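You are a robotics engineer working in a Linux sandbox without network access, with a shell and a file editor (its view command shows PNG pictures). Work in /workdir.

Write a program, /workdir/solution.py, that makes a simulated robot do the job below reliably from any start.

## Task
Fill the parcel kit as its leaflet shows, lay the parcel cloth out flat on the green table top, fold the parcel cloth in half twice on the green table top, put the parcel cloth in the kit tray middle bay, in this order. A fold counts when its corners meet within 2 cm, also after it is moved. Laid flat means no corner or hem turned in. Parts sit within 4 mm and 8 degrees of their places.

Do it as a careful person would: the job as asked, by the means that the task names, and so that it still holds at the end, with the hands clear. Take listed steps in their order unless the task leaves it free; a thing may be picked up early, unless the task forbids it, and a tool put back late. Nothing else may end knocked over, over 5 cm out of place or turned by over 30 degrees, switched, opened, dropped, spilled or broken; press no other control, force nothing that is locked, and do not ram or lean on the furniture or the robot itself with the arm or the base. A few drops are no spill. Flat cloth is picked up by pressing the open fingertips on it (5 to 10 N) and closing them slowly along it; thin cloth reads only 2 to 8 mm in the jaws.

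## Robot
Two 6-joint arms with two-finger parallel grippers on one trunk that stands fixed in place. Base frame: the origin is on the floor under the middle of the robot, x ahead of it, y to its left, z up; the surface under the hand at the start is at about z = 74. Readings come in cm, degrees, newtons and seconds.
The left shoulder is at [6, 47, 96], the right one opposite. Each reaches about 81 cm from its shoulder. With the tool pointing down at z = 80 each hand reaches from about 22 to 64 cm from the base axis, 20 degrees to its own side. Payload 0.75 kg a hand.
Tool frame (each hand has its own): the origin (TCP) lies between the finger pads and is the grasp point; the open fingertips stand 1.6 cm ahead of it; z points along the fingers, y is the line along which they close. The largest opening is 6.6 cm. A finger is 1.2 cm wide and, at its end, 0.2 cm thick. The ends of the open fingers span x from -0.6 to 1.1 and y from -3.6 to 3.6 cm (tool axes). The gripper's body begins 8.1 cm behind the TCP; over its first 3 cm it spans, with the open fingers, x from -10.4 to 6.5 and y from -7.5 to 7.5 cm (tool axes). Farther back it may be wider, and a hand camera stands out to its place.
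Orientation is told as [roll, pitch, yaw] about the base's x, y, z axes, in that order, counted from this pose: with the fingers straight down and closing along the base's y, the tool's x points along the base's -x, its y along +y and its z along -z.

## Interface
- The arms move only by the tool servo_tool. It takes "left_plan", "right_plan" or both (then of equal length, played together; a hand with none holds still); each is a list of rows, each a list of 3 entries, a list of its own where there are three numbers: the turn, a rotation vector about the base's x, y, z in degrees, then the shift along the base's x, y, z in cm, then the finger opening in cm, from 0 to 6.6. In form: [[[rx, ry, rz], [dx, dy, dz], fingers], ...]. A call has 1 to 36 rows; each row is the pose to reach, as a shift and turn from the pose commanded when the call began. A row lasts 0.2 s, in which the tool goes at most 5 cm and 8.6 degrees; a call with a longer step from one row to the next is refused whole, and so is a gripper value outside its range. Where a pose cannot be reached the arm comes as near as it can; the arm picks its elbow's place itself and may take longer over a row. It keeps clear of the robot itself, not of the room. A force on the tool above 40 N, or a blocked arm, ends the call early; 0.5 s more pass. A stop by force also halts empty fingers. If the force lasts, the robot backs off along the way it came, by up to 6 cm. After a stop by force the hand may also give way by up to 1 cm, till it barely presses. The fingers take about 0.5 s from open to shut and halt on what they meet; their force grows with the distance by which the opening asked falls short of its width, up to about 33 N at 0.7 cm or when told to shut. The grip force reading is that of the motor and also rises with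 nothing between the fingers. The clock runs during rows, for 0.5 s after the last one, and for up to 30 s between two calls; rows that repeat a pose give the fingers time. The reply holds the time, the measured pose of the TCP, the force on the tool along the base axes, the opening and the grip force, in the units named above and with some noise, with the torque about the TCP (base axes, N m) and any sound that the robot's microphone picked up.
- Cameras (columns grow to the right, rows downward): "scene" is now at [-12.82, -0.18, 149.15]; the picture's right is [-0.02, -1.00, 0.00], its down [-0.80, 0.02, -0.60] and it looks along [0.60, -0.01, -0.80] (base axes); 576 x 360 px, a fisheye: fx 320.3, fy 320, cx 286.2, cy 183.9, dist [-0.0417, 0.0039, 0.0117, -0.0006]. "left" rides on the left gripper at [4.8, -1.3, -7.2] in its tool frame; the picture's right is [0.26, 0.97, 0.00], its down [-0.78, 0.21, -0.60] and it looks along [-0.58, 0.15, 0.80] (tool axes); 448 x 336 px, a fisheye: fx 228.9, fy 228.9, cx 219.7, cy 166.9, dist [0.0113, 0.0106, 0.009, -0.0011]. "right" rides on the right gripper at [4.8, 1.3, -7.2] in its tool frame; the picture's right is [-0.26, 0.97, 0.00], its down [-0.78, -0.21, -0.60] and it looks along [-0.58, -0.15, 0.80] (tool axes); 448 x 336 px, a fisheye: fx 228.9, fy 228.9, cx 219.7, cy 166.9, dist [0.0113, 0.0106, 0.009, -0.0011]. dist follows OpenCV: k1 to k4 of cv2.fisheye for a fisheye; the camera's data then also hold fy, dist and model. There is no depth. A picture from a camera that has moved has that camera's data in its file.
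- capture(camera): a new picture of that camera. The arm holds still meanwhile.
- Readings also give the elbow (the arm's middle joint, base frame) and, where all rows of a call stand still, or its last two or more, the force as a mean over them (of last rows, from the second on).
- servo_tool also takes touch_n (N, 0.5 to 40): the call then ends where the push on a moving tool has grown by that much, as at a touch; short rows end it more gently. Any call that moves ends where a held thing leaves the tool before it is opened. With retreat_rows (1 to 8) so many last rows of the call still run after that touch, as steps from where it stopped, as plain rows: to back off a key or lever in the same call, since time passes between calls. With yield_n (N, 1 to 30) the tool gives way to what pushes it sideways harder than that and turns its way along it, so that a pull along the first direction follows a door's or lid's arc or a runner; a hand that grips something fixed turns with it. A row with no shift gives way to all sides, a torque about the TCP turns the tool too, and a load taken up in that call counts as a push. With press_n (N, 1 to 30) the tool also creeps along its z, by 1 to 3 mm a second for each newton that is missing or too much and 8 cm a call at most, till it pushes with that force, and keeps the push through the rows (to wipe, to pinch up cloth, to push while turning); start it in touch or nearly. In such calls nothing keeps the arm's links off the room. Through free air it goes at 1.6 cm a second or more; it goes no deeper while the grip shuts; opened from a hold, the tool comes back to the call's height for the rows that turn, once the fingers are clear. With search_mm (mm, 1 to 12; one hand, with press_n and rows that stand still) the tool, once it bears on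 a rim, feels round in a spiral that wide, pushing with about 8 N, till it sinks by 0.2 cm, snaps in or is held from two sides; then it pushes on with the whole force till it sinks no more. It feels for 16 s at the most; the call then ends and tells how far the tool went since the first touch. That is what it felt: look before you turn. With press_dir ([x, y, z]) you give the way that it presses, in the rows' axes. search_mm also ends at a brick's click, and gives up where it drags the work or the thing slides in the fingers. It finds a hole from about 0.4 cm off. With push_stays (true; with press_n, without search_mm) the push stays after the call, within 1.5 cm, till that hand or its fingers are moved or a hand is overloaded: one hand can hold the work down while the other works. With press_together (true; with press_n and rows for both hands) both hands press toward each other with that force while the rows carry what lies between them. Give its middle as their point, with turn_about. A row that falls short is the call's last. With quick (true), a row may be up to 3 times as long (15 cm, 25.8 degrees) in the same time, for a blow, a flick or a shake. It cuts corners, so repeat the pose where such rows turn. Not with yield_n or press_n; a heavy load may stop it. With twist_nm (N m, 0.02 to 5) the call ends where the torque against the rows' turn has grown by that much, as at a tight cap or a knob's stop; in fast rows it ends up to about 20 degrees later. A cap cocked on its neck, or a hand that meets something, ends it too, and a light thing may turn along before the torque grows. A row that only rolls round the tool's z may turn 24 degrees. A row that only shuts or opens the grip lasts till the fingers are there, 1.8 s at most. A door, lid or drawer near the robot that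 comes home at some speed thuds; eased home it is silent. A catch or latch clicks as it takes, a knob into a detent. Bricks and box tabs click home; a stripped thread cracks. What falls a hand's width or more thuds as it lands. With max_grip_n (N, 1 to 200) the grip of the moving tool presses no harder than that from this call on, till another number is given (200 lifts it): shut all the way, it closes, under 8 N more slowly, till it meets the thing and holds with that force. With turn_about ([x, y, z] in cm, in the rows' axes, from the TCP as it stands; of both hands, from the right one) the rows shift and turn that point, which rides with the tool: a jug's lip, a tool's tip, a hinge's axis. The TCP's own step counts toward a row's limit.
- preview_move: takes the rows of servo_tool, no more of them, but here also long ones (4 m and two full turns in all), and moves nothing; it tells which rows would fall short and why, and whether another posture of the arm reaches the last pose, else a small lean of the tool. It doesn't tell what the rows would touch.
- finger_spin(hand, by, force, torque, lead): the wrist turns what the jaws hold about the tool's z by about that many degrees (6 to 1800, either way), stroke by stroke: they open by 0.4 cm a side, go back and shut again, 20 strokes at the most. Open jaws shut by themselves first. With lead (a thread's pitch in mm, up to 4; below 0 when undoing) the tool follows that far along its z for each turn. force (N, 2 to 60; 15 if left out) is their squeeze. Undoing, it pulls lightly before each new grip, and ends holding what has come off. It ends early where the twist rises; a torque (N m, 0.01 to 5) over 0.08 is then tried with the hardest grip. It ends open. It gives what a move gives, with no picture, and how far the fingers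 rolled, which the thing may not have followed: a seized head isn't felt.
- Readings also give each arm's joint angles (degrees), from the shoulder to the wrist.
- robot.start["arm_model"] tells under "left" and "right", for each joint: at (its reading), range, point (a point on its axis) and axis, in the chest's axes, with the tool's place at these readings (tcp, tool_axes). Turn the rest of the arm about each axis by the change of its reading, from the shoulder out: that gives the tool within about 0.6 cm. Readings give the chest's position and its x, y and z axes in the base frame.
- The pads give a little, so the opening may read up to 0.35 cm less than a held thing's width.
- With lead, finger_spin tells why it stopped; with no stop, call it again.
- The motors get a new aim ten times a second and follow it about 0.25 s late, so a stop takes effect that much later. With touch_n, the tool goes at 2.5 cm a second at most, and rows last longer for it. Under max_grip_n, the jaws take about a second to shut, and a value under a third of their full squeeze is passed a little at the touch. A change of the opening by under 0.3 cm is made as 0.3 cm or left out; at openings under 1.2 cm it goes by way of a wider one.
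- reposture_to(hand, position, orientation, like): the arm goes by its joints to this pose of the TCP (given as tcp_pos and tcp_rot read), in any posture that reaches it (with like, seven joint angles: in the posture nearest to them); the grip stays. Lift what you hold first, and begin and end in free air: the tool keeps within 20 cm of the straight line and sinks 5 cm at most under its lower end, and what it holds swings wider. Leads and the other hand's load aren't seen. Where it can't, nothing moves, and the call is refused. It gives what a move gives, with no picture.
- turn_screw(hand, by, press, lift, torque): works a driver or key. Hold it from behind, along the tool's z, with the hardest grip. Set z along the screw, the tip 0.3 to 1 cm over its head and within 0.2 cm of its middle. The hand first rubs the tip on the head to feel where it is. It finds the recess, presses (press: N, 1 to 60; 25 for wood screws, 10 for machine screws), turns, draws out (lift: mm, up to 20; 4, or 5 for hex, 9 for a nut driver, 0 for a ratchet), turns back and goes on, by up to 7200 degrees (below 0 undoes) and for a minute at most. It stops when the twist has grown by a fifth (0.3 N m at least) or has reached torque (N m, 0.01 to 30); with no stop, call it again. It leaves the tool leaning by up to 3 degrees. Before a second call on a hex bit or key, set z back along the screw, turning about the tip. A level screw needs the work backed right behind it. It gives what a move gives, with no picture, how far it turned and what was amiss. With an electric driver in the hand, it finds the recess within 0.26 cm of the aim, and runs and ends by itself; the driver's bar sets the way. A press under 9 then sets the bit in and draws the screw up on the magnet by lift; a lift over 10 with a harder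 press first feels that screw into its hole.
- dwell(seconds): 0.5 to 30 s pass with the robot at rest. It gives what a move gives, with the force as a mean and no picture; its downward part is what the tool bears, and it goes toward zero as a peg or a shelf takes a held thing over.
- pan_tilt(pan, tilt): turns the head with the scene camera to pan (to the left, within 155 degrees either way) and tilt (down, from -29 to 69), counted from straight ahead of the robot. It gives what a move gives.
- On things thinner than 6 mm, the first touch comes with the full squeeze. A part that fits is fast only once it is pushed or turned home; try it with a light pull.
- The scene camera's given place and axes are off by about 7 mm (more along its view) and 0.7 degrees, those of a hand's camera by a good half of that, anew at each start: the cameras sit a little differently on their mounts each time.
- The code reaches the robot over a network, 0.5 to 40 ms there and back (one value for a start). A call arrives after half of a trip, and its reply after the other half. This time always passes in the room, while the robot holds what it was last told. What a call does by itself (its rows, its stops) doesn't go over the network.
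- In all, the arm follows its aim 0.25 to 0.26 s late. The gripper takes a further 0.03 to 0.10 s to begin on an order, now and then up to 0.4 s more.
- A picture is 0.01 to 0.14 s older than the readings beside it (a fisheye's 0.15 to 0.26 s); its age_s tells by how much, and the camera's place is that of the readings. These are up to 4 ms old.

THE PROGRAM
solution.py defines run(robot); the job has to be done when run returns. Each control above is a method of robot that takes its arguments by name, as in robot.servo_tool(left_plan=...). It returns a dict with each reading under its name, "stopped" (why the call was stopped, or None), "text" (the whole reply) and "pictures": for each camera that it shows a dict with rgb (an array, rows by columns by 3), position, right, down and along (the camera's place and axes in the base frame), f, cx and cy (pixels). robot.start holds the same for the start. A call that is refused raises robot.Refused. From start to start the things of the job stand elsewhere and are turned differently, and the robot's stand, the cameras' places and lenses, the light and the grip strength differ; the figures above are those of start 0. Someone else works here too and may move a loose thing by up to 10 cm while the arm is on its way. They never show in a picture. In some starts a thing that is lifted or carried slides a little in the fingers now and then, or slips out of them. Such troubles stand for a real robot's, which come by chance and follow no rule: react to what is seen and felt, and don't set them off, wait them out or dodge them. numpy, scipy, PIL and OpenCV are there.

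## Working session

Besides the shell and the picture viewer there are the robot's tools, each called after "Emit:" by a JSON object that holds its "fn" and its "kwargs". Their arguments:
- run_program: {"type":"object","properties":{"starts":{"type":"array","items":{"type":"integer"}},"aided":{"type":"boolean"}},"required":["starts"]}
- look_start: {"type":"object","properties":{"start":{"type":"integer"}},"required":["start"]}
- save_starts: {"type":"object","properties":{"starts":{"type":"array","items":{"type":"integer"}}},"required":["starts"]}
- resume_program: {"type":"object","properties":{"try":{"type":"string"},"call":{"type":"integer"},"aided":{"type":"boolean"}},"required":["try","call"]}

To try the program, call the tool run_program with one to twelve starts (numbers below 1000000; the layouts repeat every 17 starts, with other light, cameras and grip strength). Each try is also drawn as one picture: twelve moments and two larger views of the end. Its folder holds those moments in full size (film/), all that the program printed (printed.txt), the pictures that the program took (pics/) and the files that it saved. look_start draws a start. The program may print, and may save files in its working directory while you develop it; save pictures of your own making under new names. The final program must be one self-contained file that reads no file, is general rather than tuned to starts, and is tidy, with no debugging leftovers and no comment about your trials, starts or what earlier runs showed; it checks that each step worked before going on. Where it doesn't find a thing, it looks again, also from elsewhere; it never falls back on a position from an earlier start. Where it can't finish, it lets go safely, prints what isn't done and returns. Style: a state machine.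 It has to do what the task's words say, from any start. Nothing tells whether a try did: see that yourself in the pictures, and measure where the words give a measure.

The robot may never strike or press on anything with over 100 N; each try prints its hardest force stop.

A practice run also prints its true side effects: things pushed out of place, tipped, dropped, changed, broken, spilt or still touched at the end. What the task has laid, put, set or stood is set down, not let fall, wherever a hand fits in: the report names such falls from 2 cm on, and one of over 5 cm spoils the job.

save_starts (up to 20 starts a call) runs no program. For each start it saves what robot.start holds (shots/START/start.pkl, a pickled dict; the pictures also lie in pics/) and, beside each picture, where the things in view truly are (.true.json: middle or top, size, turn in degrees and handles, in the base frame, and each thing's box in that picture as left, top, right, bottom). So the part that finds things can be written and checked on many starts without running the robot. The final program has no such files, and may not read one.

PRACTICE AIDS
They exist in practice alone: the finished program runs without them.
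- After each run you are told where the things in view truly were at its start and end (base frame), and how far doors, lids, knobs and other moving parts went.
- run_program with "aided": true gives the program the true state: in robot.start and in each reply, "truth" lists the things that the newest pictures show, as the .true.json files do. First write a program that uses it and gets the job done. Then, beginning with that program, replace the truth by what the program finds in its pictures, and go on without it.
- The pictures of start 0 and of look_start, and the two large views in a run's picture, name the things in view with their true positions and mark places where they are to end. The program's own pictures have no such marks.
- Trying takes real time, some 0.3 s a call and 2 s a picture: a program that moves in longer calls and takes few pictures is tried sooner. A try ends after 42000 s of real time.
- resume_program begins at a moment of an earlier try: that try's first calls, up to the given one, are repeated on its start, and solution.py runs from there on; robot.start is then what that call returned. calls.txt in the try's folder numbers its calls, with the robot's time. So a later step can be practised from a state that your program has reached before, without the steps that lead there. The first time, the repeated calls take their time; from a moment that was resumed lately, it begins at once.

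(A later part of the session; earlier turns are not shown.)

```bash
cd /workdir && cat src/d_rig.py src/a_base.py
```

```text
# ---------------------------------------------------------------- the robot in its room

class Thing:
    """Something on the table or in a hand; T is None while its place is not known."""

    def __init__(self, shape, T=None):
        self.shape, self.T, self.placed = shape, T, False
        self.handled = 0

    def distance(self, points):
        return self.shape.distance(apply(inv(self.T), points))

    @property
    def middle(self):
        return apply(self.T, self.shape.length / 2 * Z) if isinstance(self.shape, Part) else pos(self.T)

    @property
    def top(self):
        return TABLE + (27 if self.shape is LEAFLET else 10)

    @property
    def standing(self):
        return self.T[2, 2] > 0.9


class Rig:
    """Moves the arms clear of what is known to stand about, and takes pictures."""

    def __init__(self, robot):
        self.robot = robot
        self.arms = self.left, self.right = [Arm(name, robot.start) for name in ("left", "right")]
        self.things = []
        self.calibration = self.reference = None

    def other(self, arm):
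        return self.left if arm is self.right else self.right

    def call(self, name, **arguments):
        try:
            reply = getattr(self.robot, name)(**arguments)
        except self.robot.Refused as refusal:
            raise Retry(f"{name} was refused: {refusal}")
        dbg.STATE['n'] += 1; dbg.STATE['t'] = reply.get('time', dbg.STATE['t']); dbg.STATE['truth'] = reply.get('truth') or dbg.STATE.get('truth')  # DBG
        if name == 'servo_tool' and reply['text'].split('time:')[0].strip(): log('TEXT', reply.get('stopped'), reply['text'].split('time:')[0][:300])  # DBG
        if "left_tcp_pos" in reply:
            for arm in self.arms:
                arm.read(reply)
                if reply.get("stopped"):
                    arm.resync()
        return reply

    # ------------------------------------------------------------ moving

    def follow(self, paths, free=True, openings=None, **options):
        """Plays joint paths together, the fingers going evenly to any openings; free: nothing is to be touched."""
        count = max(len(path) for path in paths.values()) + 1
        grips = {arm: np.full(count, arm.grip) for arm in paths}
        for arm, opening in (openings or {}).items():
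            arm.grip = opening
            grips[arm] = np.interp(np.arange(count), (-1, count - 2), (arm.width, opening)).clip(0, OPEN)
        paths = {arm: np.vstack([path] + [path[-1]] * (count - len(path))) for arm, path in paths.items()}
        plans = {arm: arm.commands(path) for arm, path in paths.items()}
        starts, done = {arm: arm.joints for arm in paths}, 0
        while done < count:
            rows = {arm: self.rows(arm, poses[done:done + 36], grips[arm][done:]) for arm, poses in plans.items()}
            length = min(len(r) for r in rows.values())
            reply = self.call("servo_tool", **{arm.name + "_plan": r[:length] for arm, r in rows.items()}, **options)
            if reply["stopped"]:
                return reply["stopped"]
            for arm, r in rows.items():
                spin, shift, _ = r[length - 1]
                arm.command = pose(pos(arm.command) + shift, rot(spin) @ arm.command[:3, :3])
            done += length
            if any(norm(pos(arm.command) - pos(arm.fk(arm.q))) > 5 for arm in paths):
                for arm in paths:
                    arm.resync()
                return "the arm fell short"
        for arm, path in paths.items():
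            if free:
                arm.learn(path[-1] - (path[-4] if count > 3 else starts[arm]))
        return None

    @staticmethod
    def rows(arm, poses, grips):
        """Servo rows to as many of these poses as one call can take."""
        rows, last = [], np.zeros(6)
        for T, grip in zip(poses, grips):
            row = np.r_[rotvec(T[:3, :3] @ arm.command[:3, :3].T), pos(T) - pos(arm.command)]
            excess = max(norm(row[:3] - last[:3]) / 8.4, norm(row[3:] - last[3:]) / 4.9)
            if excess > 1 and rows:
                break
            last = row / max(excess, 1)
            rows.append([last[:3].tolist(), last[3:].tolist(), float(grip)])
        return rows

    def must(self, paths, **options):
        stopped = self.follow(paths, **options)
        if stopped:
            raise Retry(f"a move was stopped: {stopped}")

    def slide(self, arm, *poses, step=3.0, **options):
        """Moves the tool straight through these poses."""
        self.must({arm: self.way(arm, poses, step)}, **options)

    @staticmethod
    def way(arm, poses, step):
        path = np.vstack([arm.line(A, B, step) for A, B in zip([arm.tcp, *poses], poses)])
        if np.abs(np.diff(np.vstack([arm.joints, path]), axis=0)).max() > 40:
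            raise Retry(f"the {arm.name} arm cannot go that way")
        return path

    def glide(self, stops, step=2.0, **options):
        """Moves the tools in step with each other, each straight through its list of poses."""
        stops = {arm: [arm.tcp, *poses] for arm, poses in stops.items()}
        legs = {arm: [(A, pos(B) - pos(A), rotvec(B[:3, :3] @ A[:3, :3].T)) for A, B in zip(poses, poses[1:])]
                for arm, poses in stops.items()}
        rows = np.max([[max(norm(shift) / step, norm(spin) / 6, 1e-3) for _, shift, spin in own]
                       for own in legs.values()], 0)
        ends = np.r_[0, np.cumsum(rows)]
        moments = np.interp(eased(ends[-1]) * ends[-1], ends, np.arange(len(ends)))
        paths = {}
        for arm, own in legs.items():
            index = np.minimum(moments.astype(int), len(own) - 1)
            poses = [pose(pos(own[k][0]) + s * own[k][1], rot(s * own[k][2]) @ own[k][0][:3, :3])
                     for k, s in zip(index, moments - index)]
            paths[arm] = arm.ik(np.array(poses))[0]
            if np.abs(np.diff(np.vstack([arm.joints, paths[arm]]), axis=0)).max() > 40:
                raise Retry(f"the {arm.name} arm cannot go that way")
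        self.must(paths, **options)

    def settle(self, arm, T, point=(0, 0, 0), within=0.06):
        """Corrects the last bit, until this point of the tool is over its place at T."""
        for _ in range(4):
            miss = apply(arm.tcp, point) - apply(T, point)
            log('settle', miss) if VERBOSE else 0  # DBG
            if norm(miss * (1, 1, 0.3)) < within:
                return
            self.must({arm: arm.ik(T)[0][None]})

    def fingers(self, openings, force=200, step=OPEN):
        """Opens or shuts the fingers by so many cm a row; tells whether nothing stopped them."""
        for attempt in range(3):
            count = int(np.ceil(max(abs(opening - arm.width) for arm, opening in openings.items()) / step))
            plans = {}
            for arm, opening in openings.items():
                arm.grip = float(np.clip(opening, 0, OPEN))
                widths = np.r_[np.linspace(min(arm.width, OPEN), arm.grip, count + 1)[1:], arm.grip].clip(0)
                plans[arm.name + "_plan"] = [[[0, 0, 0], [0, 0, 0], width] for width in widths.tolist()]
            if not self.call("servo_tool", max_grip_n=force, **plans)["stopped"]:
                return attempt == 0
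        raise Retry("the fingers keep being stopped")

    # ------------------------------------------------------------ keeping clear

    def clearance(self, arm, poses, opening=None, ignore=(), alone=False, loaded=False):
        """For each tool pose, the arm's least distance from the things, the stand and the other arm."""
        centres, radii = arm.balls(poses, max(arm.width, arm.grip) if opening is None else opening)
        allowance = 2.0 * (radii == 0)
        if loaded and arm.load:
            skin = arm.load.shape.skin
            centres = np.concatenate([centres, apply(poses @ arm.held, skin)], -2)
            radii, allowance = (np.r_[values, np.zeros(len(skin))] for values in (radii, allowance))
        above = (centres[..., 2] - radii - TABLE + allowance).min(-1)
        gaps = box_distance(centres - np.mean(STAND, 0), (STAND[1] - STAND[0]) / 2)
        carried = [a.load for a in self.arms]
        for thing in self.things:
            if thing.T is not None and thing not in ignore and thing not in carried:
                near = centres[..., 2] - radii < thing.top + 4
                gaps[near] = np.minimum(gaps[near], thing.distance(centres[near]))
        least = np.minimum((gaps - radii).min(-1), above)
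        other = self.other(arm)
        if not alone and norm(pos(other.tcp) - pos(other.park)) > 8:
            least = np.minimum(least, apart((centres, radii), other.balls(other.tcp, other.width)))
        return least

    def effort(self, arm, poses, starts, opening, ignore):
        """What it costs to bring the tool from starts to poses; infinite where it cannot."""
        (q, margin), (q_start, margin_start) = arm.ik(poses), arm.ik(starts)
        margin = np.minimum(margin, margin_start)
        able = (margin > 1) & (np.abs(q - q_start).max(-1) < 60)
        gaps = np.full(len(poses), np.inf)
        for share in (0,) if starts is poses else (0, 0.25, 1):
            if able.any():
                ways = shifted(poses[able], share * (pos(starts) - pos(poses))[able])
                gaps[able] = np.minimum(gaps[able], self.clearance(arm, ways, opening, ignore, alone=True))
                able &= gaps > 0.05
        return np.where(able, 1.2 * np.maximum(0, 1.8 - gaps) ** 2 + np.maximum(0, 1 - margin / 10)
                        + np.abs(q[:, 5] - arm.joints[5]) / 250, np.inf)

    def route(self, arm, goal, ignore=()):
        """A joint path to the goal that keeps clear of everything."""
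        here, end = arm.tcp, arm.ik(goal)[0]
        ends = self.clearance(arm, np.array([here, goal]), ignore=ignore, loaded=True)

        def ways():
            yield arm.sweep(arm.joints, end)
            middles = [None] + [arm.ik(pose(arm.shoulder + turn(2, yaw) @ (out, 0, up), tool(yaw)))[0]
                                for out, up in ((28, 8), (22, 14)) for yaw in
                                heading(pos(np.array([here, goal])) - arm.shoulder)]
            for middle, height in itertools.product(middles, (89, 94, 99, 104, 110)):
                A, B = (shifted(T, max(0, height - T[2, 3]) * Z) for T in (here, goal))
                stops, margins = arm.ik(np.array([A, B]))
                if margins.min() > -2:
                    stops = stops if middle is None else [stops[0], middle, stops[1]]
                    yield np.vstack([arm.line(here, A)] * int(A[2, 3] > here[2, 3])
                                    + [arm.sweep(a, b) for a, b in zip(stops, stops[1:])]
                                    + [arm.line(B, goal)] * int(B[2, 3] > goal[2, 3]))

        best = (-np.inf, None)
        for path in ways():
            fine = np.vstack([path, (path + np.vstack([arm.joints, path[:-1]])) / 2])
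            poses = arm.fk(fine)
            wanted = np.minimum(3.0, np.min([gap + 0.12 * norm(pos(poses) - pos(T))
                                             for gap, T in zip(ends, (here, goal))], 0))
            spare = (self.clearance(arm, poses, ignore=ignore, loaded=True) - wanted).min()
            if spare > -0.3:
                return path
            best = max(best, (spare, path), key=lambda entry: entry[0])
        log('route: tight', best[0], ends, here, goal)  # DBG
        if best[0] < -1.5:
            raise Retry(f"no free way for the {arm.name} arm")
        return best[1]

    def go(self, arm, goal, ignore=()):
        self.must({arm: self.route(arm, goal, ignore)})

    def go_all(self, goals):
        """Moves the arms to their goals, together where their ways keep apart."""
        if len(goals) == 2:
            try:
                paths = {arm: self.route(arm, goal) for arm, goal in goals.items()}
            except Retry:
                paths = None
            if paths:
                rows = np.arange(max(map(len, paths.values())))
                balls = [arm.balls(arm.fk(path[np.minimum(rows, len(path) - 1)]), OPEN) for arm, path in paths.items()]
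                if apart(*balls).min() > 3:
                    return self.must(paths)
        for arm in sorted(goals, key=lambda a: -self.clearance(a, goals[a][None])[0]):
            self.go(arm, goals[arm])

    def rise(self, arm):
        """Lifts the tool out from among the things."""
        T = arm.tcp
        if T[2, 3] < 88:
            way = unit(Z - T[:3, 2]) * (90 - T[2, 3])
            self.follow({arm: self.way(arm, [shifted(T, way)], 2.0)})

    def park(self, *arms):
        self.go_all({arm: arm.park for arm in arms if norm(pos(arm.tcp) - pos(arm.park)) > 3})

    # ------------------------------------------------------------ looking

    def picture(self, arm=None):
        """A view from this arm's camera, or from the head."""
        name = arm.name if arm else "scene"
        picture = self.call("capture", camera=name)["pictures"][name]
        if arm:
            view = View(picture, arm.tcp @ arm.mount, self.reference)
            view.arm, view.q = arm, arm.q
            view.hide_fingers(arm.tcp, arm.width)
            if arm.width > OPEN - 0.2:
                arm.sight = copy.copy(view)
                view.hidden = view.hidden.copy()
        else:
            self.calibration = self.calibration or Calibration(self.arms, camera_pose(picture))
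            view = View(picture, self.calibration.scene, self.reference)
            self.reference = view.reference
        for seen in self.arms:
            if seen is not arm:
                centres, radii = seen.balls(seen.tcp, seen.width)
                view.hide_balls(centres, np.maximum(radii, 0.5))
        return view

    def viewpoint(self, arm, target, distance, yaws=range(-165, 181, 15), pitches=(15, 0, 30, -15, -30, -45),
                  rolls=(0,), points=None):
        """A tool pose from which the camera has the target, and most of the points, in the free part of its picture."""
        angles = mesh(yaws, pitches, rolls)
        R = tool(*angles.T)
        poses = pose(target - R @ (distance * unit(np.array([-0.25, 0, 1])) + pos(arm.mount)), R)
        q, margin = arm.ik(poses)
        cost = (np.abs(q - arm.joints).max(1) / 90 + np.abs(angles[:, 1] - pitches[0]) / 30
                + 100 * (margin < 3) + 100 * (self.clearance(arm, poses, loaded=True) < 3))
        for k in np.flatnonzero(cost < 100) if points is not None else ():
            arm.sight.frame = poses[k] @ arm.mount
            cost[k] += 20 * (1 - arm.sight.sees(points).mean())
        return poses[cost.argmin()] if cost.min() < 100 else None


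def apart(one, two):
    """The least gap between two sets of balls."""
    (a, ra), (b, rb) = one, two
    square = (a * a).sum(-1)[..., None] + (b * b).sum(-1)[..., None, :] - 2 * a @ np.swapaxes(b, -1, -2)
    return (np.sqrt(np.maximum(square, 0)) - ra[:, None] - rb).min((-1, -2))


"""Fills the parcel kit, then lays out, folds and stows the parcel cloth.

The job is a state machine (see Job.STATES). Lengths are cm, angles degrees,
poses 4 x 4 matrices in the base frame.
"""
import copy
import itertools
import sys; sys.path.insert(0, '/workdir/dev'); import dbg; from dbg import log, snap, keep  # DBG

import cv2
import numpy as np
from scipy.optimize import least_squares

TABLE = 74.0
X, Y, Z = np.eye(3)
DOWN = np.diag([-1.0, 1.0, -1.0])
OPEN = 6.6
TIP = 1.6
PAD = np.array([0.25, 0.0, TIP])
VERBOSE = False  # DBG


class Retry(Exception):
    """A step did not work; its state may be entered again."""


# ---------------------------------------------------------------- geometry

def rot(vector):
    return cv2.Rodrigues(np.radians(np.asarray(vector, float)))[0]


def rotvec(R):
    axis = np.array([R[2, 1] - R[1, 2], R[0, 2] - R[2, 0], R[1, 0] - R[0, 1]]) / 2
    sine, cosine = np.linalg.norm(axis), (np.trace(R) - 1) / 2
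    if sine < 1e-6 and cosine < 0:
        return np.degrees(cv2.Rodrigues(np.ascontiguousarray(R))[0].ravel())
    return axis / max(sine, 1e-12) * np.degrees(np.arctan2(sine, cosine))


def turn(axis, angle):
    """Rotation matrices about base axis 0, 1 or 2, for an angle or an array of angles."""
    a = np.radians(angle)
    i, j = (axis + 1) % 3, (axis + 2) % 3
    R = np.zeros(np.shape(a) + (3, 3))
    R[..., axis, axis] = 1
    R[..., i, i] = R[..., j, j] = np.cos(a)
    R[..., j, i] = np.sin(a)
    R[..., i, j] = -np.sin(a)
    return R


def pose(p=(0, 0, 0), R=np.eye(3)):
    p = np.asarray(p, float)
    T = np.zeros(np.broadcast_shapes(p.shape[:-1], R.shape[:-2]) + (4, 4))
    T[..., :3, :3], T[..., :3, 3], T[..., 3, 3] = R, p, 1
    return T


def inv(T):
    return np.linalg.inv(T)


def pos(T):
    return T[..., :3, 3]


def apply(T, points):
    return np.asarray(points) @ np.swapaxes(T[..., :3, :3], -1, -2) + (
        pos(T) if T.ndim == 2 else pos(T)[..., None, :])


def shifted(T, by):
    return pose(pos(T) + by, T[..., :3, :3])


def norm(v):
    return np.linalg.norm(v, axis=-1)


def unit(v):
    return v / (norm(v)[..., None] + 1e-12)


def heading(v):
    return np.degrees(np.arctan2(v[..., 1], v[..., 0]))


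def wrap(angle, period=360):
    return (angle + period / 2) % period - period / 2


def on_table(xy, height=0.0):
    xy = np.asarray(xy, float)[..., :2]
    return np.concatenate([xy, np.broadcast_to(TABLE + height, xy.shape[:-1])[..., None]], -1)


def tool(yaw, pitch=0.0, roll=0.0):
    """Tool orientation; a positive pitch raises the hand camera's side."""
    return turn(2, yaw) @ turn(1, pitch) @ turn(0, roll) @ DOWN


def swing(a, b):
    """The shortest rotation that takes direction a to direction b."""
    axis = np.cross(a, b)
    return rot(unit(axis) * np.degrees(np.arctan2(norm(axis), a @ b)))


def mesh(*axes):
    return np.stack(np.meshgrid(*axes, indexing="ij"), -1).reshape(-1, len(axes))


def around(centre, radius, step):
    span = np.arange(-round(radius / step), round(radius / step) + 1) * step
    offsets = mesh(span, span)
    return np.asarray(centre)[:2] + offsets[norm(offsets) <= radius + 1e-6]


# ---------------------------------------------------------------- one arm

def finger_points(opening, depths):
    """Corners and mid-sides of both wedge-shaped fingers at these tool z."""
    points = []
    for z in depths:
        back = TIP - z
        low, high = max(-0.6 - 0.33 * back, -3.0), min(1.1 + 0.35 * back, 3.5)
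        thick = min(0.2 + 0.42 * back, 3.8)
        points.append(mesh(np.linspace(low, high, 3 + int(back / 2)), opening / 2 + np.array([0, thick]), [z]))
    one = np.vstack(points)
    return one, one * [1, -1, 1]


def lowest_tip(poses, opening=0.0):
    return apply(poses, mesh((-0.6, 1.1), (-opening / 2, opening / 2), [TIP]))[..., 2].min(-1)


def backed(poses, distance):
    return poses @ pose(-distance * Z)


class Arm:
    """Kinematics, shape, calibration and servo state of one arm."""

    BODY = np.array([[x, y, -9.2, 2.4] for x in (-1.3, 1.3) for y in (-5.6, -2.8, 0, 2.8, 5.6)]
                    + [[-8.6, 0, -11.3, 3.0], [-5.0, 0, -12.0, 1.8], [5.2, 0, -7.9, 2.0]]
                    + [[0, 0, z, 4.0] for z in (-13.5, -17.0, -20.5)])

    def __init__(self, name, start):
        model = start["arm_model"][name]
        points, at = np.array(model["point"]), np.array(model["at"])
        self.name = name
        self.sign = np.sign(model["axis"][0][2])
        self.shoulder = points[1] + start["chest position"]
        upper = points[3] - points[1]
        self.lengths = norm(np.array([upper, points[5] - points[3], model["tcp"] - points[5]]))
        outward = upper @ turn(2, self.sign * at[0])[:, 0]
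        self.crank = np.degrees(np.arctan2(outward, upper[2])) - at[1]
        self.low, self.high = np.array(model["range"])[[0, 1, 3, 4, 5, 6]].T + [[3], [-3]]
        self.low[[0, 2, 3, 4]], self.high[[0, 2, 3]] = (-100, 21, -110, 13), (110, 160, 110)
        self.offsets = np.zeros(6)
        self.read(start)
        mount = inv(self.fk(self.q)) @ camera_pose(start["pictures"][name])
        self.mount = pose((4.83, 1.28 * np.sign(mount[1, 3]), -7.25), mount[:3, :3])
        self.command = pose(np.array(start[name + "_tcp_pos"]) + 0.9 * Z, DOWN)
        self.grip = OPEN
        self.load = self.held = self.taken = self.sight = None
        self.verified = False
        self.leads = np.zeros(6)
        # Per joint: friction's dead band, sag per N m of weight, and what else it trails by just here.
        self.trail = np.array([[0.23, 0.43, 0.43, 0.14, 0.11, 0.38], [0, 0.14, 0.15, 0.9, 0.9, 0], [0] * 6])
        self.doubt = np.diag(np.r_[[0.3] * 6, 0.25 * self.trail[0], [0, 0.04, 0.04, 0.4, 0.4, 0.4], [0.1] * 6] ** 2)
        self.park = pose([24, 58 * np.sign(self.shoulder[1]), 106], tool(20 * np.sign(self.shoulder[1])))

    def read(self, reply):
        roll, pitch, yaw = reply[self.name + "_tcp_rot"]
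        self.q = self.ik(pose(reply[self.name + "_tcp_pos"], tool(yaw, pitch, roll)))[0]
        self.width = reply[self.name + "_gripper_width"]
        self.force = np.array(reply[self.name + "_contact_force"])

    @property
    def joints(self):
        return self.q + self.offsets

    @property
    def tcp(self):
        return self.fk(self.joints)

    def chain(self, q):
        """Elbow, wrist and tool pose."""
        yaw = turn(2, self.sign * q[..., 0])
        elbow = self.shoulder + self.lengths[0] * (yaw @ turn(1, q[..., 1] + self.crank))[..., 2]
        forearm = yaw @ turn(1, q[..., 1] + q[..., 2])
        wrist = elbow + self.lengths[1] * forearm[..., 2]
        R = forearm @ turn(2, self.sign * q[..., 3]) @ turn(1, q[..., 4]) @ turn(2, self.sign * q[..., 5])
        return elbow, wrist, pose(wrist + self.lengths[2] * R[..., 2], R)

    def fk(self, q):
        return self.chain(q)[2]

    def ik(self, T):
        """Joint angles, and how many degrees they keep from their limits (below 0: out of reach)."""
        upper, fore, hand = self.lengths
        wrist = pos(T) - hand * T[..., :3, 2] - self.shoulder
        cosine = (norm(wrist) ** 2 - upper ** 2 - fore ** 2) / (2 * upper * fore)
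        bend = np.arccos(np.clip(cosine, -1, 1))
        lean = (np.arctan2(norm(wrist[..., :2]), wrist[..., 2])
                - np.arctan2(fore * np.sin(bend), upper + fore * np.cos(bend)))
        yaw, lean, bend = heading(wrist), np.degrees(lean), np.degrees(bend)
        M = np.swapaxes(turn(2, yaw) @ turn(1, lean + bend), -1, -2) @ T[..., :3, :3]
        q = np.stack([self.sign * yaw, lean - self.crank, bend + self.crank,
                      self.sign * heading(M[..., :, 2]),
                      np.degrees(np.arccos(np.clip(M[..., 2, 2], -1, 1))),
                      self.sign * np.degrees(np.arctan2(M[..., 2, 1], -M[..., 2, 0]))], -1)
        return q, np.minimum(q - self.offsets - self.low, self.high + self.offsets - q).min(-1)

    def balls(self, T, opening):
        """Centres and radii of balls that cover the arm with its tool at T."""
        fingers = np.vstack(finger_points(opening, (TIP, 0.7, -0.3, -1.5, -3.0, -4.5, -6.0)))
        elbow, wrist, _ = self.chain(self.ik(T)[0])
        share = np.linspace(0, 1, 7)[:, None]
        links = [a[..., None, :] * (1 - share) + b[..., None, :] * share
                 for a, b in ((wrist, elbow), (elbow, (elbow + self.shoulder) / 2))]
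        centres = np.concatenate([apply(T, np.vstack([fingers, self.BODY[:, :3]]))] + links, -2)
        return centres, np.r_[np.zeros(len(fingers)), self.BODY[:, 3], [4.0] * 14]

    def hand(self, T):
        """The balls that cover the open hand alone."""
        centres, radii = self.balls(T, OPEN)
        return centres[:-14], radii[:-14]

    def line(self, A, B, step=3.0):
        """Joint angles along the straight way from A to B, with gentle ends."""
        spin = rotvec(B[:3, :3] @ A[:3, :3].T)
        shares = eased(max(norm(pos(B) - pos(A)) / step, norm(spin) / min(6.5, 4 * step)))
        return self.ik(np.array([pose(pos(A) + s * (pos(B) - pos(A)), rot(s * spin) @ A[:3, :3]) for s in shares]))[0]

    def sweep(self, a, b):
        """Joint angles along the straight way from joint angles a to b."""
        T = self.fk(np.linspace(a, b, 13))
        spins = [norm(rotvec(R)) for R in T[1:, :3, :3] @ T[:-1, :3, :3].swapaxes(1, 2)]
        rows = 12 * max(norm(np.diff(pos(T), axis=0)).max() / 3.8, max(spins) / 6.5)
        return a + eased(rows)[:, None] * (b - a)

    def weight(self, q):
        """The torque of the arm's weight on each joint."""
        elbow, wrist, T = self.chain(q)
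        yaw = turn(2, self.sign * q[..., 0])
        forearm = yaw @ turn(1, q[..., 1] + q[..., 2])
        masses = (((self.shoulder + elbow) / 2, 0.8), ((elbow + wrist) / 2, 0.73), (wrist, 0.12),
                  (apply(T, [[-0.5, 0, -11]])[..., 0, :], 0.75))
        joints = ((yaw[..., 1], self.shoulder, 0), (yaw[..., 1], elbow, 1), (self.sign * forearm[..., 2], wrist, 3),
                  ((forearm @ turn(2, self.sign * q[..., 3]))[..., 1], wrist, 3), (self.sign * T[..., :3, 2], wrist, 3))
        torques = [sum(-0.0981 * mass * np.cross(axis, centre - point)[..., 2] for centre, mass in masses[first:])
                   for axis, point, first in joints]
        return np.stack([0 * torques[0]] + torques, -1)

    def pressing(self, q, force):
        """The joint angles to aim at so that the tool, held up at q, presses straight down."""
        levers = np.degrees(self.fk(q + 0.01 * np.eye(6))[:, 2, 3] - self.fk(q)[2, 3])
        return q - force * levers * self.trail[1]

    def commands(self, path):
        """The poses to command for a path, leading each joint by what it trails."""
        moves = np.diff(np.vstack([self.joints, path]), axis=0)
        leads = np.sign(moves) * (np.abs(moves) > 0.012)
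        for k in range(1, len(path)):
            if not moves[k].any():
                leads[k] = leads[k - 1]
        if np.abs(moves).sum(0).max() < 1:
            leads *= np.where(leads * self.leads < 0, 0.65, 1)
        self.leads = leads[-1]
        share = np.exp(-np.abs(moves).sum(0).max() / 40)
        kept = np.r_[np.ones(18), [share] * 6]
        self.trail[2] *= share
        self.doubt = self.doubt * np.outer(kept, kept) + (1 - share ** 2) * np.diag(
            np.r_[np.zeros(6), 0.15 * self.trail[0], np.zeros(6), [0.11] * 6] ** 2)
        band, sag, rest = self.trail
        return self.fk(path - self.offsets + leads * band - sag * self.weight(path) - rest)

    def learn(self, moved):
        """Updates the supposed command and the trailing from where a free move came to rest."""
        q = self.ik(self.command)[0]
        slopes = [(self.ik(nudged(self.command, 0.01 * e))[0] - q) / 0.01 for e in np.eye(6)]
        factors = np.array([-np.sign(self.leads), self.weight(self.joints), np.ones(6)])
        H = np.hstack([np.array(slopes).T] + [np.diag(f) for f in factors])
        noise = np.diag(np.where((self.leads * moved > 0.03) & (np.abs(self.leads) == 1), 0.05, 1.5 * self.trail[0]) ** 2)
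        miss = self.q - q - (factors * self.trail).sum(0)
        spread = H @ self.doubt @ H.T + noise
        log('learn', self.name, miss, 'band', self.trail[0], 'sag', self.trail[1], 'F', self.force) if VERBOSE else 0  # DBG
        if miss @ inv(spread) @ miss > 60:
            log('learn: outlier', self.name, miss)  # DBG
            self.command = self.fk(q + miss)
            self.distrust()
            return
        gain = self.doubt @ H.T @ inv(spread)
        self.command = nudged(self.command, gain[:6] @ miss)
        self.trail += (gain[6:] @ miss).reshape(3, 6)
        self.trail[0] = np.clip(self.trail[0], 0.02, 1.0)
        self.doubt += np.diag([1e-5] * 6 + [1e-4] * 6 + [0] * 6 + [3e-4] * 6) - gain @ H @ self.doubt

    def resync(self):
        """After a stop the command is only known to be near the reading."""
        self.command = self.fk(self.q - self.trail[1] * self.weight(self.joints))
        self.distrust()

    def distrust(self):
        self.doubt[:6], self.doubt[:, :6] = 0, 0
        self.doubt[:6, :6] = np.diag([1.5] * 3 + [0.8] * 3) ** 2


def nudged(T, by):
    return pose(pos(T) + by[3:], T[:3, :3] @ rot(by[:3]))


def eased(rows):
    """Shares of a way that takes so many rows at full speed, slower at both ends."""
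    steps = np.r_[0.45, np.ones(int(np.ceil(max(rows - 1.2, 0)))), 0.55, 0.2]
    return np.cumsum(steps) / steps.sum()


def camera_pose(picture):
    u, _, v = np.linalg.svd(np.array([picture["right"], picture["down"], picture["along"]], float).T)
    return pose(picture["position"], u @ v)
```

```bash
cd /workdir && cat dev/dbg.py dev/e6.py dev/m.py dev/t22.py; wc dev/fake.py
```

```text
import numpy as np, pickle, cv2, time, os
from PIL import Image
np.set_printoptions(suppress=True,linewidth=220,precision=2)
QUIET=[False]; ECHO=[False]; STATE={'t':0,'n':0}
def fmt(a):
    if isinstance(a,np.ndarray) and a.shape==(4,4):
        return 'P(%.2f %.2f %.2f|x %.1f|z %.3f %.3f %.3f)'%(*a[:3,3],np.degrees(np.arctan2(a[1,0],a[0,0])),*a[:3,2])
    if isinstance(a,(float,np.floating)): return '%.2f'%a
    if isinstance(a,(list,tuple)): return '('+' '.join(fmt(x) for x in a)+')'
    return str(a)
def log(*a):
    s='[%d %.0f] '%(STATE['n'],STATE['t'])+' '.join(fmt(x) for x in a)
    if ECHO[0]: print(s)
    elif not QUIET[0]:
        with open('log.txt','a') as f: f.write(s+'\n')
def keep(name,obj):
    if ECHO[0] or QUIET[0]: return
    os.makedirs('keep',exist_ok=True)
    pickle.dump(obj,open('keep/%s.pkl'%name,'wb'))
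def overlay(view,items=(),z=1):
    im=view.rgb.copy(); im[view.hidden>0]=im[view.hidden>0]//2+np.uint8([0,0,50])
    im=cv2.resize(im,None,fx=z,fy=z,interpolation=cv2.INTER_CUBIC)
    for k,it in enumerate(items):
        P=it[0].edges(it[1],view.eye)[0] if isinstance(it,tuple) else np.reshape(it,(-1,3))
        for u in (view.pixel(P)+.5)*z-.5: cv2.circle(im,(int(round(u[0])),int(round(u[1]))),1 if isinstance(it,tuple) else 2,[(0,255,255),(255,255,0),(255,0,255)][k%3],-1)
    return im
def snap(name,view,items=()):
    if ECHO[0] or QUIET[0]: return
    os.makedirs('dbg',exist_ok=True)
    im=view if isinstance(view,np.ndarray) else overlay(view,items,2)
    Image.fromarray(im).save('dbg/%04d_%s.jpg'%(STATE['n'],name.replace(' ','_')),quality=90)
def truth(thing):
    """the true entry nearest to a thing's supposed middle, as text"""
    try:
        T=thing.T;m=thing.middle if hasattr(thing.shape,'length') else T[:3,3]-T[:3,2]*thing.shape.half[2]
        t=min((t for t in STATE['truth'] if t['name']==thing.shape.name),key=lambda t:np.linalg.norm(t['centre']-m))
        return 'mine-true %s true %s yaw %s tilt %s'%((m-t['centre']).round(2),t['centre'],t.get('yaw'),t.get('tilt'))
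    except Exception as e: return ''
def _shared(G): return {k:v for k,v in G.items() if k in ('TRAY','BLACK','PINK','REEL','BOTTLE','CANDLE','WAX','SEAL','LEAFLET')}
def checkpoint(job,state,G):
    if ECHO[0] or QUIET[0]: return
    ids={id(v):k for k,v in _shared(G).items()};ids[id(job.rig.robot)]='robot'
    class P(pickle.Pickler):
        def persistent_id(s,o):
            if isinstance(o,type) and G.get(o.__name__) is o: return 'class '+o.__name__
            return ids.get(id(o))
        def reducer_override(s,o):
            if type(o).__name__=='View': return (object.__new__,(type(o),),dict(o.__dict__,maps=None))
            return NotImplemented
    os.makedirs('keep',exist_ok=True)
    P(open('keep/ck%04d.pkl'%STATE['n'],'wb'),2).dump((job,state,dict(STATE)))
def restore(path,robot,G):
    class U(pickle.Unpickler):
        def persistent_load(s,k): return robot if k=='robot' else G[k[6:]] if k.startswith('class ') else G[k]
    job,state,st=U(open(path,'rb')).load();STATE.update(st)
    return job,state
def resumed(robot,G):
    """(job,state) if this run is a resume; dev/resume.json maps 'time' of the moment to a checkpoint"""
    import glob,json
    if robot.start.get('time',0)<1: return None
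    best=None
    for d in open('/workdir/dev/resume.txt').read().split():
        for l in open(f'/workdir/runs/{d}/log.txt'):
            if ' CHECKPOINT ' in l:
                w=l.split();k=w.index('CHECKPOINT');miss=abs(float(w[k+2])-robot.start['left_tcp_pos'][0])+abs(float(w[k+3])-robot.start['right_tcp_pos'][1])+abs(float(w[k+4])-robot.start['time'])/20
                if best is None or miss<=best[0]: best=(miss,f'/workdir/runs/{d}/keep/ck%04d.pkl'%int(w[k+1]))
    job,state=restore(best[1],robot,G);log('resumed',best)
    return job,state
def mark(job,state,G):
    log('STATE',state,'CHECKPOINT',STATE['n'],job.rig.left.fk(job.rig.left.q)[0,3],job.rig.right.fk(job.rig.right.q)[1,3],float(STATE['t']))
    checkpoint(job,state,G)
# ---- cloth
V={}; BIAS=[np.eye(4)]
def tc():
    return next((t for t in STATE.get('truth') or [] if t['name']=='parcel cloth'),None)
def own():
    t=tc(); return None if not t or 'own_corners' not in t else np.array(t['own_corners'])@BIAS[0][:3,:3].T+BIAS[0][:3,3]
def view(c,v,name='v'):
    if ECHO[0] or QUIET[0]: return
    name+='-'+(v.arm.name if v.arm else 'scene'); snap(name,v.rgb)
    if V.get('keep'): keep('view%04d_%s'%(STATE['n'],name),dict(rgb=v.rgb,lens=v.lens,frame=v.frame,hidden=v.hidden,reference=v.reference,arm=v.arm and v.arm.name,truth=STATE.get('truth') or [],tcps=[b.tcp for b in c.rig.arms],bias=BIAS[0],tray=c.rig.things[0].T,leaflet=c.rig.things[3].T))
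def status(name):
    C=own()
    if C is not None:
        D=np.linalg.norm(C[:,None]-C,axis=-1)
        log('TRUE',name,C.round(2).tolist(),'open',tc()['lies_open'],'top',tc()['top_z'],'d01 %.1f d32 %.1f d03 %.1f d12 %.1f max %.1f'%(D[0,1],D[3,2],D[0,3],D[1,2],D.max()))
def shots(c,name):
    if not V.get('shots'): return
    for a in [a for a in c.rig.arms if a.tcp[0,3]>18 and abs(a.tcp[1,3])<56][:2]+[None]*(name!='pinched'): view(c,c.rig.picture(a),name)
    status(name); log('widths',[a.width for a in c.rig.arms],[a.tcp[:3,3] for a in c.rig.arms])
def crease(c,across):
    C=own()
    if C is None: return ''
    out=[]
    for a,b in (c.rig.arms,c.rig.arms[::-1]):
        p,q=[x.tcp[:3,:3]@(.25,0,1.6)+x.tcp[:3,3] for x in (a,b)]; d=(C-p)@across; near=np.linalg.norm(C-p,axis=1)<np.linalg.norm(C-q,axis=1)
        out.append(d[near].round(2).tolist())
    return 'true offsets %s'%out
def outline(c,vs):
    status('look')
    if ECHO[0] or QUIET[0]: return
    o=c.outline; m=o.middle; H=27; st=H/195; g=np.arange(H,-H,-st)[:390]; P=np.stack(np.meshgrid(g+m[0],g+m[1],[74.15],indexing='ij'),-1)[:,:,0]; acc=0;w=0
    for v in vs:
        k=v.sees(P)*(1/np.linalg.norm(P-v.eye,axis=-1))**8; u=v.pixel(P).astype(np.float32); acc=acc+k[...,None]*cv2.remap(v.rgb,u[...,0],u[...,1],cv2.INTER_LINEAR); w=w+k
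    im=np.ascontiguousarray(np.uint8(acc/(w[...,None]+1e-40))); U=lambda p:(int(round((m[1]+H-p[1])/st)),int(round((m[0]+H-p[0])/st)))
    for p,s in zip(o.rim,o.sure): cv2.circle(im,U(p),0,(0,0,255) if s else (255,0,255))
    for k,p in enumerate(own() if own() is not None else []): cv2.circle(im,U(p),2,(255,0,0),-1); cv2.putText(im,str(k),U(p-(2,0,0)),0,.4,(255,0,0),1)
    for k in o.corners()[:6]:
        a=np.radians(k.inward); cv2.line(im,U(k.point),U(k.point+2.3*np.array([np.cos(a),np.sin(a),0])),(0,255,255),1); cv2.putText(im,'%d'%(100*k.score),U(k.point+(1,0,0)),0,.45,(255,255,0),1)
    cv2.putText(im,'%.0f %.0f'%tuple(m[:2]),(300,385),0,.45,(255,255,255),1); snap('top',im)
def behind(corner,folds,share):
    """the true verdict, where there is one"""
    C=own()
    if C is None or not V.get('true behind'): return share
    near=C[np.argsort(np.linalg.norm(C[:,:2]-corner[:2],axis=1))[:2*folds]]
    low=near[:,2].min()<75.6; log('true behind',low,near[:,2]); return float(low)
# dev driver: whole job, with variants, error capture and a real-time cap
import os, time, traceback
def bias(job):
    A, B = [], []
    for t in job.finder.parts:
        c = [np.array(u['centre']) for u in dbg.STATE.get('truth') or [] if u['name'] == t.shape.name]
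        if t.T is not None and c:
            c = min(c, key=lambda p: norm(p - t.middle))
            if norm(c - t.middle) < 2.5: A.append(c[:2]); B.append(t.middle[:2])
    if len(A) > 3:
        A, B = np.array(A), np.array(B); a, b = A - A.mean(0), B - B.mean(0)
        ang = np.degrees(np.arctan2((a[:, 0] * b[:, 1] - a[:, 1] * b[:, 0]).sum(), (a * b).sum()))
        R = turn(2, ang); dbg.BIAS[0] = pose(np.r_[B.mean(0), 0] - R @ np.r_[A.mean(0), 0], R); log('BIAS', len(A), ang, B.mean(0) - A.mean(0))
def run(robot):
    if (again := dbg.resumed(robot, globals())): job, state = again
    else: job, state = Job(robot), 'wake'
    s = int(os.getcwd().split('start')[-1]); t0 = time.time()
    dbg.V.update({'shots': 1, 'keep': 1, 'go on': 1, 'true behind': 1})
    k = [34, 35, 36, 37, 39, 41, 42, 44, 46, 47, 48, 50].index(s)
    P = ((0, (1.4, 4.5)), (45, (1.3, 1.3)), (90, (2.6, 1.4)))
    dbg.V.update(stow=P[k % 3:] + P[:k % 3], undo=(6, 6, 3.5, 6)[k % 4])
    if k % 4 == 1: dbg.V.update(angles=((22, 45, 0), (12, 25, 0)))
    if k % 4 == 3: dbg.V.update(angles=((45, 22, 0), (45, 25, 0)))
    log('VARIANT', dbg.V)
    def wrap_state(name, f):
        def g(job):
            if time.time() - t0 > 60 * 120 and name not in ('finish', 'stow', 'check'):
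                log('TIME UP'); dbg.status('end'); return 'done'
            try:
                n = f(job); log('did', name, 'min', (time.time() - t0) / 60)
                if name == 'survey': bias(job)
                return n
            except Retry: raise
            except Exception as e:
                log('EXCEPTION', traceback.format_exc()); raise Retry('EXCEPTION ' + repr(e)[:80])
        return g
    Job.STATES = {k: wrap_state(k, f) for k, f in Job.STATES.items()}
    Job.PATIENCE = 13
    job.run(state)
    if job.kit.slot and job.calibrated and time.time() - t0 < 60 * 90:
        log('KIT SKIPPED'); print('kit skipped')
        for slot in job.kit.slots: slot.thing = slot.thing or True
        job.run('inspect')
    log('REAL MIN', (time.time() - t0) / 60, 'cpu', time.process_time())
# usage: m.py run cols scale pattern...   montage of dbg pictures
import sys,glob; sys.path.insert(0,'/workdir/dev')
from cam import *
run,cols,scale=sys.argv[1],int(sys.argv[2]),float(sys.argv[3])
fs=[f for p in sys.argv[4:] for f in sorted(glob.glob(f'/workdir/runs/{run}/{p}' if '/' in p else f'/workdir/runs/{run}/dbg/*{p}*'))]
mont([np.array(Image.open(f).convert('RGB')) for f in fs],cols,'/workdir/pics/a.png',scale,[f.split('/')[-3][-8:]+' '+f.split('/')[-1] for f in fs]);print(len(fs))
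# the cloth states on the kinematic stand-in with a drawn cloth
import sys,time,os; sys.path.insert(0,'/workdir/dev')
import fake,dbg,lib; from lib import *
G=vars(lib); dbg.ECHO[0]=False; dbg.QUIET[0]=True; L=[]
lib.log=lambda *a: L.append(a)
dbg.V.update(eval(os.environ.get('V','{}')))
def tilts(Ts): return [round(float(np.degrees(np.arccos(-T[2,2])))) for T in Ts or []]
def rect(m,a,b): return np.array([m+s*a/2+t*b/2 for s,t in ((1,1),(1,-1),(-1,-1),(-1,1))])
def step(job,st):
    t0,r0=time.process_time(),job.rig.robot.t
    try: n=job.STATES[st](job)
    except Retry as e: n='RETRY '+str(e)
    return '%s>%s %.0fcpu %.0fs'%(st,n,time.process_time()-t0,job.rig.robot.t-r0)
for s in eval(sys.argv[1]):
    job=fake.make(G,s); R=job.rig.robot; c=job.cloth; print('==',s,'front',job.finder.front,'board %.1f wall %.1f'%(c.board,c.wall),flush=True)
    c.hands.stretch=lambda p:[37,25,41.5][s%3] if 'spans' in sys.argv else 36.8
    c.left_behind=lambda *a: False
    near=np.clip(c.board-SHORT-4.4,job.finder.front+1.3,max(22,job.finder.front+1.3))
    if 'heap' in sys.argv:
        t=next(t for t in R.truth if t['name']=='parcel cloth'); P=np.array(t['corners']+t['own_corners'])[:,:2]; R.poly=cv2.convexHull(np.float32(P))[:,0]
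        step(job,'inspect'); print(step(job,'spread'),[(dbg.fmt(a[1:7]),tilts(a[7])) for a in L if a[0]=='lay']); L.clear()
    if 'again' in sys.argv:
        R.poly=rect(on_table((near+SHORT/2,9.3)),X*SHORT,Y*LONG); c.expect(R.poly.mean(0),X*SHORT,Y*LONG); c.tail=X; c.lengthwise=90
        step(job,'inspect'); print(step(job,'spread'),[(dbg.fmt(a[1:7]),tilts(a[7])) for a in L if a[0]=='lay']); L.clear()
    if 'fold' in sys.argv:
        Rz=turn(2,float(s%5-2)*1.5)
        R.poly=rect(on_table((near+SHORT/2,float(os.environ.get('YC',9.3)))),Rz@X*SHORT,Rz@Y*LONG); c.expect(R.poly.mean(0),X*SHORT,Y*LONG)
        lt=c.lay_tail
        def lay_tail(tail,hang):
            l,w=c.SIZES[c.folds]; R.poly=rect(tail.mean(0)+(l/4+.4)*X,l/2*X,w*Y); return lt(tail,hang)
        c.lay_tail=lay_tail
        for k in (1,2):
            step(job,'inspect'); r=step(job,'fold')
            print(' ',r,[(a[2],a[3].round(1).tolist(),round(float(a[4]),1)) for a in L if a[0]=='fold way'][-3:],sum(a[0]=='fold way' for a in L),'tilts',[tilts(p) for a in L if a[0]=='fold plan' for p in a[2][:1]],[tilts(a[2]) for a in L if a[0]=='close']); L.clear()
            if c.folds!=k: break
        else:
            step(job,'inspect'); print(' ',step(job,'stow'),[round(float(a[3]),1) for a in L if a[0]=='stow way'],[tilts(a[4]) for a in L if a[0]=='stow'],step(job,'check')[:12]); L.clear()
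  52  204 3643 dev/fake.py
```

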